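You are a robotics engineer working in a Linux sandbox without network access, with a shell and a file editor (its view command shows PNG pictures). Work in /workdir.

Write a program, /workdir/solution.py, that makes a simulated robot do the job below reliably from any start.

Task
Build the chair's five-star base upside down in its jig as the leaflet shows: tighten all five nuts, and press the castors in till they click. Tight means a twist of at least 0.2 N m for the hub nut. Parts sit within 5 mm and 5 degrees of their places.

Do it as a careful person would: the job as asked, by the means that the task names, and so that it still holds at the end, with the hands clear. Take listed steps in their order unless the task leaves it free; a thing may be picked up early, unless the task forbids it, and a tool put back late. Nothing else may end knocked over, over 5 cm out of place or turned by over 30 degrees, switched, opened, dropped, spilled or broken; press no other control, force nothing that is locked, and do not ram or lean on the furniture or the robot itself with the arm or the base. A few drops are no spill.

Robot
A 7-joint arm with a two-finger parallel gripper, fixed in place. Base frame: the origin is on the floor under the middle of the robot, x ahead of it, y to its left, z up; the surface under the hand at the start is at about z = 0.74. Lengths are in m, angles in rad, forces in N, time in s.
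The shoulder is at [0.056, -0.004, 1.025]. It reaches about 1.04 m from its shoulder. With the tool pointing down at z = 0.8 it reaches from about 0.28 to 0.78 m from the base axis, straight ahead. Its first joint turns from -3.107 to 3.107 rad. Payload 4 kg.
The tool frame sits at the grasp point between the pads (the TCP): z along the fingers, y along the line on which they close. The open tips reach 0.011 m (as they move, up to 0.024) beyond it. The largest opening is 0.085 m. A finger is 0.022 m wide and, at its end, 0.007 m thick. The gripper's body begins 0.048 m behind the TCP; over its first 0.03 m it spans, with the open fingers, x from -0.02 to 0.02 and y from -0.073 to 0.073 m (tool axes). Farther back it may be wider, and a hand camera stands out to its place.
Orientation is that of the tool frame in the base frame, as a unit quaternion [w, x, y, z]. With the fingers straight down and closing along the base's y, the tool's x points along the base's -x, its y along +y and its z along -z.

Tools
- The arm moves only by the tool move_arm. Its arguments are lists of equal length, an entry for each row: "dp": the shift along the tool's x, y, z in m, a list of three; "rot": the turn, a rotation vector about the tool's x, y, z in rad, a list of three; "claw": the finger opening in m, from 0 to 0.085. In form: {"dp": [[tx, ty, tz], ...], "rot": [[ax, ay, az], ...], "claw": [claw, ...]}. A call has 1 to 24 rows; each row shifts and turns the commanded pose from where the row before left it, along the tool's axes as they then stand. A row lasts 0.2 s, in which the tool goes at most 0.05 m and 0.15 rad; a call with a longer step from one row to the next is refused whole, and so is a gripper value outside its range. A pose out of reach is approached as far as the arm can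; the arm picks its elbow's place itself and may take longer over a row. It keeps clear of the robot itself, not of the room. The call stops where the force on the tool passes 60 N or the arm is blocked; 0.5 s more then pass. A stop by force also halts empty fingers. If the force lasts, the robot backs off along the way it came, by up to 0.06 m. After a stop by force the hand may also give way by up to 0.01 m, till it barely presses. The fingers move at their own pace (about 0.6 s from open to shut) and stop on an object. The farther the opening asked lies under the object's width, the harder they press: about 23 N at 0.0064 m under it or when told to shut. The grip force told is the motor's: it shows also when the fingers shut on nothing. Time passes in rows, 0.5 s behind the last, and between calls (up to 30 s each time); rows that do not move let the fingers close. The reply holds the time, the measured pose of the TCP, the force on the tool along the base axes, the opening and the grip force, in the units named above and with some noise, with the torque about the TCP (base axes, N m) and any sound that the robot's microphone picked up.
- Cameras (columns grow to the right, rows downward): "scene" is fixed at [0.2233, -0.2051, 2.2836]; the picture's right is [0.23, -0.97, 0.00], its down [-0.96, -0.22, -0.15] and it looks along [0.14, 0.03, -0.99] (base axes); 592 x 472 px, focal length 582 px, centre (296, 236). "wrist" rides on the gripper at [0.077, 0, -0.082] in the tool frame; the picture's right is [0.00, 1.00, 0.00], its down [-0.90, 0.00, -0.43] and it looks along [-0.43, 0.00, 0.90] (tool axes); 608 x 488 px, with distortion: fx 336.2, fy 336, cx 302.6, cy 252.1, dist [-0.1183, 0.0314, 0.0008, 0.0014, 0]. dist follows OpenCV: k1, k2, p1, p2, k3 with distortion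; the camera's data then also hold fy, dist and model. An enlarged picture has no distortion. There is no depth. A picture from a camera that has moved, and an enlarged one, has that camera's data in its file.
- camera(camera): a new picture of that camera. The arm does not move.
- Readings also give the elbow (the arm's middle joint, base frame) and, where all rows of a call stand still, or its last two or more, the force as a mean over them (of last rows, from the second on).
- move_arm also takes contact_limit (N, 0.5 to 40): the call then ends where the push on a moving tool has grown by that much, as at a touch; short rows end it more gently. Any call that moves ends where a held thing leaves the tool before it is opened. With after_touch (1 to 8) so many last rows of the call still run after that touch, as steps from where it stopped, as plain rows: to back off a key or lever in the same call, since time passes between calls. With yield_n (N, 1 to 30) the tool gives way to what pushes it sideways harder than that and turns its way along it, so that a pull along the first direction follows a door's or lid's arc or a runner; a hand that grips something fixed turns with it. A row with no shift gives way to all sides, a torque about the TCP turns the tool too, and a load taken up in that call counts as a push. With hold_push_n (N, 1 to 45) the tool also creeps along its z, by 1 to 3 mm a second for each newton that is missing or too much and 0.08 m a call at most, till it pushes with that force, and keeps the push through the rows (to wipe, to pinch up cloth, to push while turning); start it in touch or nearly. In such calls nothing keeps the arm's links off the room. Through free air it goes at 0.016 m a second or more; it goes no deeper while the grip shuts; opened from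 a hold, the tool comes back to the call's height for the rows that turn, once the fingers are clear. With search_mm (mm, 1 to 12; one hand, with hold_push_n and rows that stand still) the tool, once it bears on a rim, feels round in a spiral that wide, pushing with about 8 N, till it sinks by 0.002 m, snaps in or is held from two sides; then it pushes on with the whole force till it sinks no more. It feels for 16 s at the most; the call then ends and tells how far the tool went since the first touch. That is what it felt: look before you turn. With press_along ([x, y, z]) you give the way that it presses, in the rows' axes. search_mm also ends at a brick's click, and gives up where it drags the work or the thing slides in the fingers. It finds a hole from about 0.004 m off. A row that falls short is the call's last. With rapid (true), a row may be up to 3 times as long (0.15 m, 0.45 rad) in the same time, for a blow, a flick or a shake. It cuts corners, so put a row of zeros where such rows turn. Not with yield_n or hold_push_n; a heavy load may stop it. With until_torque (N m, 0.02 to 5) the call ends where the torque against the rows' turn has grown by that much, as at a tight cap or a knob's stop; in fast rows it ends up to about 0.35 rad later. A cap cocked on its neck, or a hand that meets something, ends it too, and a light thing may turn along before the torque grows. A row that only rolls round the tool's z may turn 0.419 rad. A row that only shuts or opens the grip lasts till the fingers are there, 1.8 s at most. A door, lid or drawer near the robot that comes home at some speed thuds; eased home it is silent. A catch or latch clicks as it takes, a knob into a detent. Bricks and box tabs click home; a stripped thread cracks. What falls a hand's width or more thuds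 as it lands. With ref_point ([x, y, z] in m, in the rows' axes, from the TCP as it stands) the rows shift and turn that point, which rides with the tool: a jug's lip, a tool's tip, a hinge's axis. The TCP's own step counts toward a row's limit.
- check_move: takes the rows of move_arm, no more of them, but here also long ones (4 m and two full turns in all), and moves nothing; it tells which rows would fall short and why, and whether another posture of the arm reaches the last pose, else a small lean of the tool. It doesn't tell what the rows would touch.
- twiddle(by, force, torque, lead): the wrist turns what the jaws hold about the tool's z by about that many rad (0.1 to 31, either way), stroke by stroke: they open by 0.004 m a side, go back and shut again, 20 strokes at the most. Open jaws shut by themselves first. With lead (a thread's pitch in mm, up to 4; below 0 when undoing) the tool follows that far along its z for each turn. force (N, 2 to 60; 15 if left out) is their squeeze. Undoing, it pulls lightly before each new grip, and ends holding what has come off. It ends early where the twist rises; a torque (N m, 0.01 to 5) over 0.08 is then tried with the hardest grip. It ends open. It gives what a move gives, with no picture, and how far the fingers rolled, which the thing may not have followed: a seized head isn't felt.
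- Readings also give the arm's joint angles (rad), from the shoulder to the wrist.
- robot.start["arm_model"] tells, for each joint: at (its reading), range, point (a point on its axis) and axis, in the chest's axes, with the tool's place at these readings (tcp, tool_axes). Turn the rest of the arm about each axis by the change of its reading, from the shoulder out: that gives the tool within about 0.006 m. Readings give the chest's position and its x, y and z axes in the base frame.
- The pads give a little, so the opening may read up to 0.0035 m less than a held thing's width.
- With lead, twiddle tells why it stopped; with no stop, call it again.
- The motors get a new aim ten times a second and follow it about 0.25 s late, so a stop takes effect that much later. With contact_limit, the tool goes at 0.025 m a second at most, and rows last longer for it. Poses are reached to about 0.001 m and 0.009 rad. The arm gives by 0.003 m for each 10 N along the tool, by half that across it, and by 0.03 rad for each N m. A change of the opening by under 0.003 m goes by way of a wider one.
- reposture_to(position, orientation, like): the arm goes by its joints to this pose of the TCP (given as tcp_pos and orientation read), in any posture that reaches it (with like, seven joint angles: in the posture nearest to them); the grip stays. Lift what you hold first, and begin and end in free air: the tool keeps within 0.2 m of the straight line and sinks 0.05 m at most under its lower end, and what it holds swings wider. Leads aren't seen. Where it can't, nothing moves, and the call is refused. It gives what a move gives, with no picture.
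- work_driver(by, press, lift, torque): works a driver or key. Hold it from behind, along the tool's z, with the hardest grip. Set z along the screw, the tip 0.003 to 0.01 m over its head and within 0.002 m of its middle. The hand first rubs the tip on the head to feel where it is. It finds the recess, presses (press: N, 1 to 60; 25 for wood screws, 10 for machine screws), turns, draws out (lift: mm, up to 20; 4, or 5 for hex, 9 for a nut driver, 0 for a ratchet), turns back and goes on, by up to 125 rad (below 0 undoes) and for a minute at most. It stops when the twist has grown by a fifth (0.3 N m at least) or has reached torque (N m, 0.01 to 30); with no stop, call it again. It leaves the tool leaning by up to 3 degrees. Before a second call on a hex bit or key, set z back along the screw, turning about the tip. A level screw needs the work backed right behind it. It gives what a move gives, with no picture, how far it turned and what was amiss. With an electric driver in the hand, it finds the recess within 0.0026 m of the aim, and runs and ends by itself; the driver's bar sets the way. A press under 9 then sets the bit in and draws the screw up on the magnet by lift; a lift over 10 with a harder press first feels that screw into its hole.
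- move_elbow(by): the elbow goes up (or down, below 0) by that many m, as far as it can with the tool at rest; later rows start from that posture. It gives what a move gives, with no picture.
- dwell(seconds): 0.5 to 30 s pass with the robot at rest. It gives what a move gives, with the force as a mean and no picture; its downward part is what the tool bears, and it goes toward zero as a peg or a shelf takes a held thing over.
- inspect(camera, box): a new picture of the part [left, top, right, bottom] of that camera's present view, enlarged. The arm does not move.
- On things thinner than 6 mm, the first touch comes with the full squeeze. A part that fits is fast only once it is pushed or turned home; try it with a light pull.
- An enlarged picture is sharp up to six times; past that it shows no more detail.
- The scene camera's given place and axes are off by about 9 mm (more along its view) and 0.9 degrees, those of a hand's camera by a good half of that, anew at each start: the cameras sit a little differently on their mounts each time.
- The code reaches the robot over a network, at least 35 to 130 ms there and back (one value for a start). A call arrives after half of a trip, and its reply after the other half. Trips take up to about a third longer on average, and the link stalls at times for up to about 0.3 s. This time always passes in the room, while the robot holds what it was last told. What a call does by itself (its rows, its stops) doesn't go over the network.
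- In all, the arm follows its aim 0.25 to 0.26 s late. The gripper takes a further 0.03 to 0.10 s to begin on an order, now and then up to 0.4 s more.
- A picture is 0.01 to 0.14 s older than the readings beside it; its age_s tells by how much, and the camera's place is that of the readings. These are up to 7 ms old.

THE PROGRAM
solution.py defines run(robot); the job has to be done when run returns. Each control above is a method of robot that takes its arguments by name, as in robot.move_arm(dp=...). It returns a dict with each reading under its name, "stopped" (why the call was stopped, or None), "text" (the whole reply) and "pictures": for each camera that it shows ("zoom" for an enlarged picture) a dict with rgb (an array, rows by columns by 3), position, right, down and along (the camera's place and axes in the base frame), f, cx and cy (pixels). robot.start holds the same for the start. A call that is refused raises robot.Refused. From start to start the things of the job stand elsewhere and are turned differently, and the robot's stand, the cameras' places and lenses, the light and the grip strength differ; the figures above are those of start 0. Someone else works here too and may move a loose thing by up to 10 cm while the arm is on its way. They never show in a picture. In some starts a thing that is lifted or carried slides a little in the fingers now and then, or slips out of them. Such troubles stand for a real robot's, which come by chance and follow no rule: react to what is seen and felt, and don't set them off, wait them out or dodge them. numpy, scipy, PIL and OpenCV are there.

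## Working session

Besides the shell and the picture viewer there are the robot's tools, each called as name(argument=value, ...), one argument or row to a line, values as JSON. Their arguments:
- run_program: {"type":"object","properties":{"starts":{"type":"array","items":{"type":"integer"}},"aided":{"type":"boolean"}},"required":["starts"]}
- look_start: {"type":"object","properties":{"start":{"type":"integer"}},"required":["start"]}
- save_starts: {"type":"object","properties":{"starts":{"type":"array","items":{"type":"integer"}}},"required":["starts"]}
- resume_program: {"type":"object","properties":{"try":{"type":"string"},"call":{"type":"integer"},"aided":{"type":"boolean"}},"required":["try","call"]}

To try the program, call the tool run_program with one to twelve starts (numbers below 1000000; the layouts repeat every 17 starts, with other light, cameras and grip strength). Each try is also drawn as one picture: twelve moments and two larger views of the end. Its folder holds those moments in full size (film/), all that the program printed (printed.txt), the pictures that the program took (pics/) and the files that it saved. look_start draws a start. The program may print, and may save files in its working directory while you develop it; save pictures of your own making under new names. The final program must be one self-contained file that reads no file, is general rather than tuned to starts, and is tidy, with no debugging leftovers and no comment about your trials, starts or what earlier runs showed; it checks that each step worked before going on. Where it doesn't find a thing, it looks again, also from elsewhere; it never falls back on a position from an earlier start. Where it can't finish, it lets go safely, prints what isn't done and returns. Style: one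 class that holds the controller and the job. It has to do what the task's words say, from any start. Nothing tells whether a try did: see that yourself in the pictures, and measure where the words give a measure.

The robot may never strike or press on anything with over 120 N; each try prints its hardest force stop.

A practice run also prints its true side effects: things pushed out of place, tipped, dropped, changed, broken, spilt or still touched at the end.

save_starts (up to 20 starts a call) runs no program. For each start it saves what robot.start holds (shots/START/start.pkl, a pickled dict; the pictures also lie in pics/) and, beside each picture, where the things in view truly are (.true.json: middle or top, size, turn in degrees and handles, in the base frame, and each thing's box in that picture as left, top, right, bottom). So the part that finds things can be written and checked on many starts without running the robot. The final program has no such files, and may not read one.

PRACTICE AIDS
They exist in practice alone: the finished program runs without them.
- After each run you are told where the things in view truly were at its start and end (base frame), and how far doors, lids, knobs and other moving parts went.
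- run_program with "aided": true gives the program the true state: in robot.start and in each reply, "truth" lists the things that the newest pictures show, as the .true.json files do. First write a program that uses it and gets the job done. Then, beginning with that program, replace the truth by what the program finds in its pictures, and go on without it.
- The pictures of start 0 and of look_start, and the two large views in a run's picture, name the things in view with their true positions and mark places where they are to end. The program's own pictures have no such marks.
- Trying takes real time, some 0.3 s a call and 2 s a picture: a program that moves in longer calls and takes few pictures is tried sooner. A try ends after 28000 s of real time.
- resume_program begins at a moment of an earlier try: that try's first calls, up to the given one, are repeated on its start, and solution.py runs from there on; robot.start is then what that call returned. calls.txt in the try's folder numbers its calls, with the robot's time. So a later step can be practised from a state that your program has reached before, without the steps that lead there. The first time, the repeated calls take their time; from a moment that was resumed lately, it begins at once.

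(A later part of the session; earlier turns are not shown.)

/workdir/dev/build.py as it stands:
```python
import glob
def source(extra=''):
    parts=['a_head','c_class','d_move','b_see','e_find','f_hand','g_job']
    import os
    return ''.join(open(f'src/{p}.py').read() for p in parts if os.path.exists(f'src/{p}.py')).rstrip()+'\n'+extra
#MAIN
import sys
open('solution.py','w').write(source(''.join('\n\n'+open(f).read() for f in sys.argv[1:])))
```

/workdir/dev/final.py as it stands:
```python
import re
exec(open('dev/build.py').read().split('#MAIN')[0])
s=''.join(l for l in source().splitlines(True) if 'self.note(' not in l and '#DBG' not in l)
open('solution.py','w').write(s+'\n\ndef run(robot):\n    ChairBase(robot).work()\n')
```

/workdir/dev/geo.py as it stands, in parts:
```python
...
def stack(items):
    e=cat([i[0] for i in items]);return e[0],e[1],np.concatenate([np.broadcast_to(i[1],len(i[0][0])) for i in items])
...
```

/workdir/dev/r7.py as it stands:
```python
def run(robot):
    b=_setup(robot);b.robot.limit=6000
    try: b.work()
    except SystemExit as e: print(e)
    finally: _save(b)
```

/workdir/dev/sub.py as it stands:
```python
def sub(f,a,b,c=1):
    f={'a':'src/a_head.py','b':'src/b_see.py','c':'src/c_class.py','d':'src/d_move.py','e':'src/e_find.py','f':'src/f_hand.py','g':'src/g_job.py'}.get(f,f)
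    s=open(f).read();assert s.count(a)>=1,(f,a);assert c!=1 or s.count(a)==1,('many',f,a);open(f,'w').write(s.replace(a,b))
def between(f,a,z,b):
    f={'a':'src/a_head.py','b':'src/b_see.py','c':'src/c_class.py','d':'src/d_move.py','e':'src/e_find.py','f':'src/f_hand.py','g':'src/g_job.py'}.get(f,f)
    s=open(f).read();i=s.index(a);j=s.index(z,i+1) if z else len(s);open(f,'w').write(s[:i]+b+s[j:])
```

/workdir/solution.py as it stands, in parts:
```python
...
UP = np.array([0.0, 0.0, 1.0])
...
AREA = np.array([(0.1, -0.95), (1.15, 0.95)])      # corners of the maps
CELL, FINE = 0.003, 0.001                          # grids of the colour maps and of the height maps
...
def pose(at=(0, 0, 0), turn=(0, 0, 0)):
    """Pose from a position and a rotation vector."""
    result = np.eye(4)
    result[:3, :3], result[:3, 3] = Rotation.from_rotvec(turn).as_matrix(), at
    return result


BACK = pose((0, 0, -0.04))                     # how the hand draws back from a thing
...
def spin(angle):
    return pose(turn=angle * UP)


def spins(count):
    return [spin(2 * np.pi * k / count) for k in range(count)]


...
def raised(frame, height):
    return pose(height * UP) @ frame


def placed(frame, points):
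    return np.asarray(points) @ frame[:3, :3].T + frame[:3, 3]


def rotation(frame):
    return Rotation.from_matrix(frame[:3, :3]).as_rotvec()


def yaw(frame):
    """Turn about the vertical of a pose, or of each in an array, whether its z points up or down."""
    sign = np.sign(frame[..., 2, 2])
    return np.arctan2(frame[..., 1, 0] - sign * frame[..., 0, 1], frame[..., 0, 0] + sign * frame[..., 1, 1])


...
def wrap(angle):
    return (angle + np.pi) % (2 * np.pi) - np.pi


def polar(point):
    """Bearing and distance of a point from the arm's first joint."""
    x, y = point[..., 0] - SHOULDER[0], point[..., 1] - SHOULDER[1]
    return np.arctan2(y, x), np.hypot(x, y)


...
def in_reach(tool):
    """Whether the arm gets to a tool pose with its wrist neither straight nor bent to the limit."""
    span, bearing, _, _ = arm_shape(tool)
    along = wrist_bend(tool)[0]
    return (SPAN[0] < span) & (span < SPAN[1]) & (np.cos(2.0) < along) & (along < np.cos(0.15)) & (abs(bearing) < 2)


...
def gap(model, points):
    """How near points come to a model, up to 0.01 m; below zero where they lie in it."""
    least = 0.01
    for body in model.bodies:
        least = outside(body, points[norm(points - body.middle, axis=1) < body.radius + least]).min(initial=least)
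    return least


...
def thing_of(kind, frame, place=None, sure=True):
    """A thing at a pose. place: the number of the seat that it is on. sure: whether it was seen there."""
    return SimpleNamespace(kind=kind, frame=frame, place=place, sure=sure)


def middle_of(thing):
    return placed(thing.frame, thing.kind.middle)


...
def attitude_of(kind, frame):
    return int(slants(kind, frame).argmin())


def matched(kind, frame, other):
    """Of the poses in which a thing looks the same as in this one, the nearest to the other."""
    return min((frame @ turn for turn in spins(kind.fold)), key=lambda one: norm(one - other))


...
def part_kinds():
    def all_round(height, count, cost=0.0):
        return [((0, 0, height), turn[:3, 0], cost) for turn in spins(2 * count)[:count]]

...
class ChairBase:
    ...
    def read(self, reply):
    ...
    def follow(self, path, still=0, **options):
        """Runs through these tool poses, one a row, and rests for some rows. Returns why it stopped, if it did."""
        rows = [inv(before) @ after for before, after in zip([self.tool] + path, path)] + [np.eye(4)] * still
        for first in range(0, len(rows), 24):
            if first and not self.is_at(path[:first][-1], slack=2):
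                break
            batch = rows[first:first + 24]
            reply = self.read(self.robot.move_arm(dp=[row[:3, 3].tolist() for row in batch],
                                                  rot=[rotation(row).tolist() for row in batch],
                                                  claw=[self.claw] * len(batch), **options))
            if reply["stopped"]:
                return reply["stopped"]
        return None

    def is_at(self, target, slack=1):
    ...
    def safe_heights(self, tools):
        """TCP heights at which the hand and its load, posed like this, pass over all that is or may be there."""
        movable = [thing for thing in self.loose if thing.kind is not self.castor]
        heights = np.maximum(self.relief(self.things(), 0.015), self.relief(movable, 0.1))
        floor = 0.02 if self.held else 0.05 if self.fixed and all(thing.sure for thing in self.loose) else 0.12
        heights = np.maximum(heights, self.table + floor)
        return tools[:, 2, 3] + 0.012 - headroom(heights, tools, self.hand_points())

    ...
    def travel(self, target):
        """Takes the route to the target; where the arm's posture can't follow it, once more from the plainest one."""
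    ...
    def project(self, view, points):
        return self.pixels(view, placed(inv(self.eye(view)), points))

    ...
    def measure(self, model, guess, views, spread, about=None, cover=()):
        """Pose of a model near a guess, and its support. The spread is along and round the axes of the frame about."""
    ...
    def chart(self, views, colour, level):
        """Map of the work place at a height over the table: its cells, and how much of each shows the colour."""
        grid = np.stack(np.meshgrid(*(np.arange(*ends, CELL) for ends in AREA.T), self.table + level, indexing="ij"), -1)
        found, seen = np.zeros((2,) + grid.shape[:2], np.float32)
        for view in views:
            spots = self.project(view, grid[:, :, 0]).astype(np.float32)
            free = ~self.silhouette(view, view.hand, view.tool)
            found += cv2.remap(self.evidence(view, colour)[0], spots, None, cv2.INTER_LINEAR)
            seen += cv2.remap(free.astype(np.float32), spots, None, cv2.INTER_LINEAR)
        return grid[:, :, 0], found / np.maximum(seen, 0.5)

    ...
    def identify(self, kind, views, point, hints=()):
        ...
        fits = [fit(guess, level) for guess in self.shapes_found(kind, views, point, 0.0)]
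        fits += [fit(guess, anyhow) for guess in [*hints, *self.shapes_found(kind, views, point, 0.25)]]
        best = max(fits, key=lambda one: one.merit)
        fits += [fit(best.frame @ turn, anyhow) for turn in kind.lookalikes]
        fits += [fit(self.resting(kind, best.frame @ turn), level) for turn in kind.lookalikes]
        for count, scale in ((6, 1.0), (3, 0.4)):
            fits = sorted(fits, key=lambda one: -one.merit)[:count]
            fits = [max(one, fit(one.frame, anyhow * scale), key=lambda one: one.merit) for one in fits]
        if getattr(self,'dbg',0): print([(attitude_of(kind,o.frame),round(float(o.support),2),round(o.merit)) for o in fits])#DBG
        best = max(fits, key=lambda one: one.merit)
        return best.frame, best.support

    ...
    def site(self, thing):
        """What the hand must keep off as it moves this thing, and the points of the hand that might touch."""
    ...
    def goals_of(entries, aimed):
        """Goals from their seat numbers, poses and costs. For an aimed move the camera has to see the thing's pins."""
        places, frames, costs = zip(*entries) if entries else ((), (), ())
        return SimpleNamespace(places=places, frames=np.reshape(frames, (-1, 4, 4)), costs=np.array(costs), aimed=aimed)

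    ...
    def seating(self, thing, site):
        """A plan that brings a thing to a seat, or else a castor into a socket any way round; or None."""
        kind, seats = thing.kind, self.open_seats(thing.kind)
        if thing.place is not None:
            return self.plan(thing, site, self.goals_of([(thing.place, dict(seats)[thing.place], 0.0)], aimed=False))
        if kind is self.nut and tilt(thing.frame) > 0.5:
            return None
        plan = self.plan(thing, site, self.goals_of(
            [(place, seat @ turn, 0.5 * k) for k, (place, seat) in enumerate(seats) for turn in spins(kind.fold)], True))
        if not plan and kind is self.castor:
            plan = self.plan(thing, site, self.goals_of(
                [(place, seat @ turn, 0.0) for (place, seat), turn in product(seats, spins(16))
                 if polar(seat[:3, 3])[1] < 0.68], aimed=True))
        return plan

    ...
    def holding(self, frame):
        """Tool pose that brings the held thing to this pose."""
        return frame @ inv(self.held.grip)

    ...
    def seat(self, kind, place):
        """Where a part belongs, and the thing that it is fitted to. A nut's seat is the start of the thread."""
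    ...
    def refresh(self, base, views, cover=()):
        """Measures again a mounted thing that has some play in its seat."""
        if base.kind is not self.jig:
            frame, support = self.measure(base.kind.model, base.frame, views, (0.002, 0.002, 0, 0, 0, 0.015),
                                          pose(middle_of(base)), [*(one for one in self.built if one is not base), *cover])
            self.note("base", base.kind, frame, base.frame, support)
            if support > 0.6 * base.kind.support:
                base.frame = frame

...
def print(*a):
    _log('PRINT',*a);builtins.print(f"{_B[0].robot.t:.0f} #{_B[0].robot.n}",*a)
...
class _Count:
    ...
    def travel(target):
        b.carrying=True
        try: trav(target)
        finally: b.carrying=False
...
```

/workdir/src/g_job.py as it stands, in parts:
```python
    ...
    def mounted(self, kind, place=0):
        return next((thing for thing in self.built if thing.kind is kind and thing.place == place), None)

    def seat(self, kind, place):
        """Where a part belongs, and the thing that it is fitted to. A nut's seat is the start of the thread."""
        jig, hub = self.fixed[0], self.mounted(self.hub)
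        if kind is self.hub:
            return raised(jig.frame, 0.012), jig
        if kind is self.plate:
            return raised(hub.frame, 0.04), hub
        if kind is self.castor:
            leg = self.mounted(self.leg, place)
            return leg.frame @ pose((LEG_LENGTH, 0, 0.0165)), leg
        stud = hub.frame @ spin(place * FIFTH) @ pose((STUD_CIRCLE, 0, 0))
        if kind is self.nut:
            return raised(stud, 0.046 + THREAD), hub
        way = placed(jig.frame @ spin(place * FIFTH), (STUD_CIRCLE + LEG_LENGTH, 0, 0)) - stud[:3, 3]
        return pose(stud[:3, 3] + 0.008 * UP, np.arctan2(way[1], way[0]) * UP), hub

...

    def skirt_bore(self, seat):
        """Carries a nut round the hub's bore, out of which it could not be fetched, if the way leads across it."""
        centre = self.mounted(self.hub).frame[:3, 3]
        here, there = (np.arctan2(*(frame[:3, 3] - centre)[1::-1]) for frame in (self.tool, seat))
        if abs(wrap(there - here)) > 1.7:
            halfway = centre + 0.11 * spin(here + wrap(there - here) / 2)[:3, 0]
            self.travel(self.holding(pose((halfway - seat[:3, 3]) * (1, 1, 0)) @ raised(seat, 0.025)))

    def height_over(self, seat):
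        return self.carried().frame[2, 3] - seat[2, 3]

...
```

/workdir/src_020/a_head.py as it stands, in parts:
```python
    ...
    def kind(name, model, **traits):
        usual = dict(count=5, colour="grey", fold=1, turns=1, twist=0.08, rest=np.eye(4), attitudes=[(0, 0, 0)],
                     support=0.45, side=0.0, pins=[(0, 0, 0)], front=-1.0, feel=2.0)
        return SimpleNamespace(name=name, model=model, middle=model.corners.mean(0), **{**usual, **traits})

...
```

```bash
cd /workdir; export OMP_NUM_THREADS=1 OPENBLAS_NUM_THREADS=1
python3 - <<'E'
exec(open('dev/sub.py').read())
between('g',"    def skirt_bore(self, seat):","    def height_over(self, seat):",'''    def skirt_hub(self, over):
        """Carries a small part round the hub, off which it could hardly be fetched, if the way leads across it."""
        centre, distance = self.mounted(self.hub).frame[:3, 3], 0.085 + 1.8 * self.held.kind.size
        here, there = (np.arctan2(*(frame[:3, 3] - centre)[1::-1]) for frame in (self.tool, over))
        halfway = centre + distance * spin(here + wrap(there - here) / 2)[:3, 0]
        tool = self.holding(pose((halfway - over[:3, 3]) * (1, 1, 0)) @ over)
        if abs(wrap(there - here)) > 1.7 and in_reach(tool):
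            self.travel(raised(tool, max(0.0, self.safe_heights(tool[None])[0] - tool[2, 3])))

''')
sub('g',"""        if kind is self.nut:
            self.skirt_bore(seat @ turn)
        self.travel(self.holding(raised(seat @ turn, kind.entry + 0.02)))
""","""        over = raised(seat @ turn, kind.entry + 0.02)
        if kind in (self.nut, self.castor):
            self.skirt_hub(over)
        self.travel(self.holding(over))
""")
E
grep -n "def height_over" -B12 src/g_job.py | head -30; python3 dev/final.py; awk 'length>120{print FILENAME": "FNR": "length}' solution.py; python3 -m pyflakes solution.py; python3 -c "
import solution as s
print([(k.name,round(k.size,4)) for k in s.part_kinds()])"; grep -n "#" solution.py
```

```text
73-        thing.sure = False
74-        raise RuntimeError(f"no {kind.name} lay where the hand could take it")
75-
76-    def skirt_hub(self, over):
77-        """Carries a small part round the hub, off which it could hardly be fetched, if the way leads across it."""
78-        centre, distance = self.mounted(self.hub).frame[:3, 3], 0.085 + 1.8 * self.held.kind.size
79-        here, there = (np.arctan2(*(frame[:3, 3] - centre)[1::-1]) for frame in (self.tool, over))
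80-        halfway = centre + distance * spin(here + wrap(there - here) / 2)[:3, 0]
81-        tool = self.holding(pose((halfway - over[:3, 3]) * (1, 1, 0)) @ over)
82-        if abs(wrap(there - here)) > 1.7 and in_reach(tool):
83-            self.travel(raised(tool, max(0.0, self.safe_heights(tool[None])[0] - tool[2, 3])))
84-
85:    def height_over(self, seat):
solution.py: 345: 122
solution.py: 409: 122
solution.py: 423: 121
solution.py: 641: 121
solution.py: 872: 121
solution.py: 928: 121
solution.py: 1127: 121
solution.py: 1167: 124
solution.py: 1218: 121
solution.py: 1248: 121
solution.py: 1256: 124
solution.py: 1337: 122
solution.py: 1461: 121
solution.py: 1480: 123
[('hub', np.float64(0.0973)), ('leg', np.float64(0.1189)), ('clamp plate', np.float64(0.0933)), ('nut', np.float64(0.0143)), ('castor', np.float64(0.0496))]
20:TABLE = 0.74                   # rough height of the table; the jig gives the exact one
23:SPAN = (0.255, 0.725)          # usable distances from the shoulder to the wrist joint
24:STRENGTH = 34.5                # the shoulder's usable torque
26:AREA = np.array([(0.1, -0.95), (1.15, 0.95)])      # corners of the maps
27:CELL, FINE = 0.003, 0.001                          # grids of the colour maps and of the height maps
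29:STUD_CIRCLE, STUD_TOP = 0.066, 0.0595      # on the hub, from its underside
30:LEG_LENGTH, SOCKET_TOP = 0.204, 0.038      # on a leg, from the foot of its root hole
31:AXLE = (0.019, 0.0, 0.063)                 # on a castor, from the end of its stem
32:PITCH_MM, THREAD = 1.25, 0.0066            # a nut's pitch, and how far it is screwed down
33:TORQUE = 0.27                              # asked of each nut, with a reserve over the 0.2 N m that it needs
43:BACK = pose((0, 0, -0.04))                     # how the hand draws back from a thing
44:RACKED = pose((0, 0, 0.0085), (0, 0.05, 0))    # how a castor stands over the table in its rack
440:        self.held = None                # the part in the hand: kind, grip, pinch, cant
445:        self.correction = np.eye(4)     # the camera's true pose in its given one
448:        self.setbacks = 0               # failed steps since the last part came home
451:        self.fixed = []                 # the jig, first, and the other fixtures
452:        self.loose = []                 # parts lying about, in the order in which to take them
453:        self.built = []                 # parts that are home
461:    # Moving
651:    # Seeing
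803:    # Finding
985:    # Finding again what has fallen or been moved
1114:    # Planning grasps
1276:    # Handling
1425:    # The job
python3.13: No module named pyflakes
```

```bash
cd /workdir; awk 'length>120 && !/self.note\(|#DBG/{print FILENAME":"FNR": "$0}' src/*.py; python3 - <<'E'
import ast,re,collections
s=open('solution.py').read();t=ast.parse(s)
words=collections.Counter(re.findall(r'\w+',s))
for n in ast.walk(t):
    if isinstance(n,(ast.FunctionDef,)):
        if words[n.name]<2: print('unused def',n.name)
        st={x.id for x in ast.walk(n) if isinstance(x,ast.Name) and isinstance(x.ctx,ast.Store)}|{a.arg for a in n.args.args}
        ld={x.id for x in ast.walk(n) if isinstance(x,ast.Name) and isinstance(x.ctx,ast.Load)}
        if st-ld-{'_'}: print(n.name,st-ld-{'_'})
for n in t.body:
    if isinstance(n,ast.Assign):
        for x in ast.walk(n.targets[0]):
            if isinstance(x,ast.Name) and words[x.id]<2: print('unused',x.id)
E
```

```text
src/a_head.py:345:     attitudes: turns from upright in which it can lie, the handiest first, each with the tilt from which it falls into it.
src/a_head.py:409:         kind_of("hub", pentagon_shape(0.008, 0.0395, solids=[stud_solid(STUD_CIRCLE)]), level=0.006, fold=5, support=0.55,
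src/a_head.py:423:                 holds=all_round(0.009, 6) + all_round(0.006, 6, 0.3), bite=0.006, width=0.0255, opening=0.038, side=0.25,
src/d_move.py:181:         for joints in np.linspace(self.joints, plain, 2 + int(abs(np.subtract(self.joints, plain)[:6]).max() / 0.7))[1:]:
src/e_find.py:70:         grid = np.stack(np.meshgrid(*(np.arange(*ends, CELL) for ends in AREA.T), self.table + level, indexing="ij"), -1)
src/e_find.py:126:             if support > kind.support and all(gap(other.kind.model, placed(inv(other.frame) @ frame, kind.skin)) > -0.003
src/f_hand.py:14:         """Cost of how near the hand comes to other things, there and as it draws back; infinite where it touches one."""
src/f_hand.py:54:         least = min(gap(model, placed(into @ pose(back * BACK[:3, 3]) @ inv(into) @ near, site.whole)) for back in (0, 0.5))
src/f_hand.py:105:         """Goals on the roomiest parts of the table for a thing in these attitudes, or tilted so as to fall into them."""
src/f_hand.py:135:             [(place, seat @ turn, 0.5 * k) for k, (place, seat) in enumerate(seats) for turn in spins(kind.fold)], True))
src/f_hand.py:143:         """A plan that sets a thing down in one of these attitudes, if possible so that it can be taken further; or None."""
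src/f_hand.py:225:         """Measures how the held thing sits in the fingers, where it may have slid or swung. Tells whether that worked."""
src/g_job.py:37:         self.built.append(thing_of(kind, pose((*frame[:2, 3], seat[2, 3]), yaw(matched(kind, frame, seat)) * UP), place))
src/g_job.py:56:                                           pose(middle_of(base)), [*(one for one in self.built if one is not base), *cover])
unused def run
unused def __init__
```

```bash
cd /workdir; export OMP_NUM_THREADS=1 OPENBLAS_NUM_THREADS=1
python3 - <<'E'
exec(open('dev/sub.py').read())
sub('a',"attitudes: turns from upright in which it can lie, the handiest first, each with the tilt from which it falls into it.","attitudes: turns from upright in which it can lie, handiest first, each with the tilt from which it falls into it.")
sub('a',"""level=0.006, fold=5, support=0.55,
                holds=all_round(0.032, 20), bite=0.012, width=0.0565, opening=0.072, entry=0.007, pins=studs,
                weight=6.0),""","""level=0.006, fold=5,
                support=0.55, holds=all_round(0.032, 20), bite=0.012, width=0.0565, opening=0.072, entry=0.007,
                pins=studs, weight=6.0),""")
sub('a',"""opening=0.038, side=0.25,
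                entry=0.0065""","""opening=0.038,
                side=0.25, entry=0.0065""")
sub('d',"""        for joints in np.linspace(self.joints, plain, 2 + int(abs(np.subtract(self.joints, plain)[:6]).max() / 0.7))[1:]:
""","""        stages = 1 + int(abs(np.subtract(self.joints, plain)[:6]).max() / 0.7)
        for joints in np.linspace(self.joints, plain, stages + 1)[1:]:
""")
sub('e',"""        grid = np.stack(np.meshgrid(*(np.arange(*ends, CELL) for ends in AREA.T), self.table + level, indexing="ij"), -1)
""","""        axes = [np.arange(*ends, CELL) for ends in AREA.T]
        grid = np.stack(np.meshgrid(*axes, self.table + level, indexing="ij"), -1)[:, :, 0]
""")
sub('e',"self.project(view, grid[:, :, 0])","self.project(view, grid)")
sub('e',"return grid[:, :, 0], found","return grid, found")
sub('e',"""            if support > kind.support and all(gap(other.kind.model, placed(inv(other.frame) @ frame, kind.skin)) > -0.003
                                              for other in found + self.loose):
""","""            gaps = (gap(other.kind.model, placed(inv(other.frame) @ frame, kind.skin)) for other in found + self.loose)
            if support > kind.support and min(gaps, default=0.0) > -0.003:
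""")
sub('e',"""        if getattr(self,'dbg',0): print([(attitude_of(kind,o.frame),round(float(o.support),2),round(o.merit)) for o in fits])#DBG
""","")
sub('f',"there and as it draws back; infinite where it touches one.","there and as it draws back; infinite at a touch.")
sub('f',"""min(gap(model, placed(into @ pose(back * BACK[:3, 3]) @ inv(into) @ near, site.whole)) for back in (0, 0.5))""","""min(gap(model, placed(pose(-back * into[:3, 2]) @ near, site.whole)) for back in (0.0, 0.02))""")
sub('f',"for a thing in these attitudes, or tilted so as to fall into them.","for a thing in these attitudes, or tilted to fall into them.")
sub('f',"""        plan = self.plan(thing, site, self.goals_of(
            [(place, seat @ turn, 0.5 * k) for k, (place, seat) in enumerate(seats) for turn in spins(kind.fold)], True))
        if not plan and kind is self.castor:
            plan = self.plan(thing, site, self.goals_of(
                [(place, seat @ turn, 0.0) for (place, seat), turn in product(seats, spins(16))
                 if polar(seat[:3, 3])[1] < 0.68], aimed=True))
""","""        goals = [(place, seat @ turn, 0.5 * k) for k, (place, seat) in enumerate(seats) for turn in spins(kind.fold)]
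        plan = self.plan(thing, site, self.goals_of(goals, aimed=True))
        if not plan and kind is self.castor:
            goals = [(place, seat @ turn, 0.0) for (place, seat), turn in product(seats, spins(16))
                     if polar(seat[:3, 3])[1] < 0.68]
            plan = self.plan(thing, site, self.goals_of(goals, aimed=True))
""")
sub('f',"in one of these attitudes, if possible so that it can be taken further; or None.","in one of these attitudes, at best so that it can be taken further; or None.")
sub('f',"where it may have slid or swung. Tells whether that worked.","where it may have slid or swung. Tells if that worked.")
sub('g',"""        self.built.append(thing_of(kind, pose((*frame[:2, 3], seat[2, 3]), yaw(matched(kind, frame, seat)) * UP), place))
""","""        level = pose((*frame[:2, 3], seat[2, 3]), yaw(matched(kind, frame, seat)) * UP)
        self.built.append(thing_of(kind, level, place))
""")
sub('g',"""            frame, support = self.measure(base.kind.model, base.frame, views, (0.002, 0.002, 0, 0, 0, 0.015),
                                          pose(middle_of(base)), [*(one for one in self.built if one is not base), *cover])
""","""            others = [thing for thing in self.built if thing is not base]
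            frame, support = self.measure(base.kind.model, base.frame, views, (0.002, 0.002, 0, 0, 0, 0.015),
                                          pose(middle_of(base)), [*others, *cover])
""")
sub('d',"""            reply = self.read(self.robot.move_arm(dp=[row[:3, 3].tolist() for row in batch],
                                                  rot=[rotation(row).tolist() for row in batch],
                                                  claw=[self.claw] * len(batch), **options))
""","""            try:
                reply = self.read(self.robot.move_arm(dp=[row[:3, 3].tolist() for row in batch],
                                                      rot=[rotation(row).tolist() for row in batch],
                                                      claw=[self.claw] * len(batch), **options))
            except self.robot.Refused as reason:
                raise RuntimeError(f"a move was refused: {reason}") from reason
""")
E
python3 dev/final.py; awk 'length>120{print FILENAME": "FNR": "length}' solution.py; python3 -c "import solution"; grep -n "note\|dbg\|truth" solution.py; sed -n '/def withdraw/,$p' solution.py; cp solution.py dev/final_a.py
python3 dev/build.py dev/r2.py dev/r7.py && python3 -c "import solution" && echo built
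```

```text
    def withdraw(self):
        """Leaves the hand empty and well over the work."""
        try:
            if self.held:
                self.put_down()
        except RuntimeError as trouble:
            print(trouble)
        self.let_go(min(OPEN, self.width + 0.012))
        self.straight(within_reach(raised(self.tool, max(0.0, self.table + 0.3 - self.tool[2, 3]))))

    def work(self):
        """The whole job, in the leaflet's order."""
        try:
            self.take_stock()
            all(self.build(kind) for kind in self.kinds)
        except RuntimeError as trouble:
            print(trouble)
        self.withdraw()
        missing = {kind.name: kind.count - sum(thing.kind is kind for thing in self.built) for kind in self.kinds}
        missing = [f"{count} x {name}" for name, count in missing.items() if count]
        print("Not done: " + ", ".join(missing) if missing else "The base is built.")


def run(robot):
    ChairBase(robot).work()
built
```

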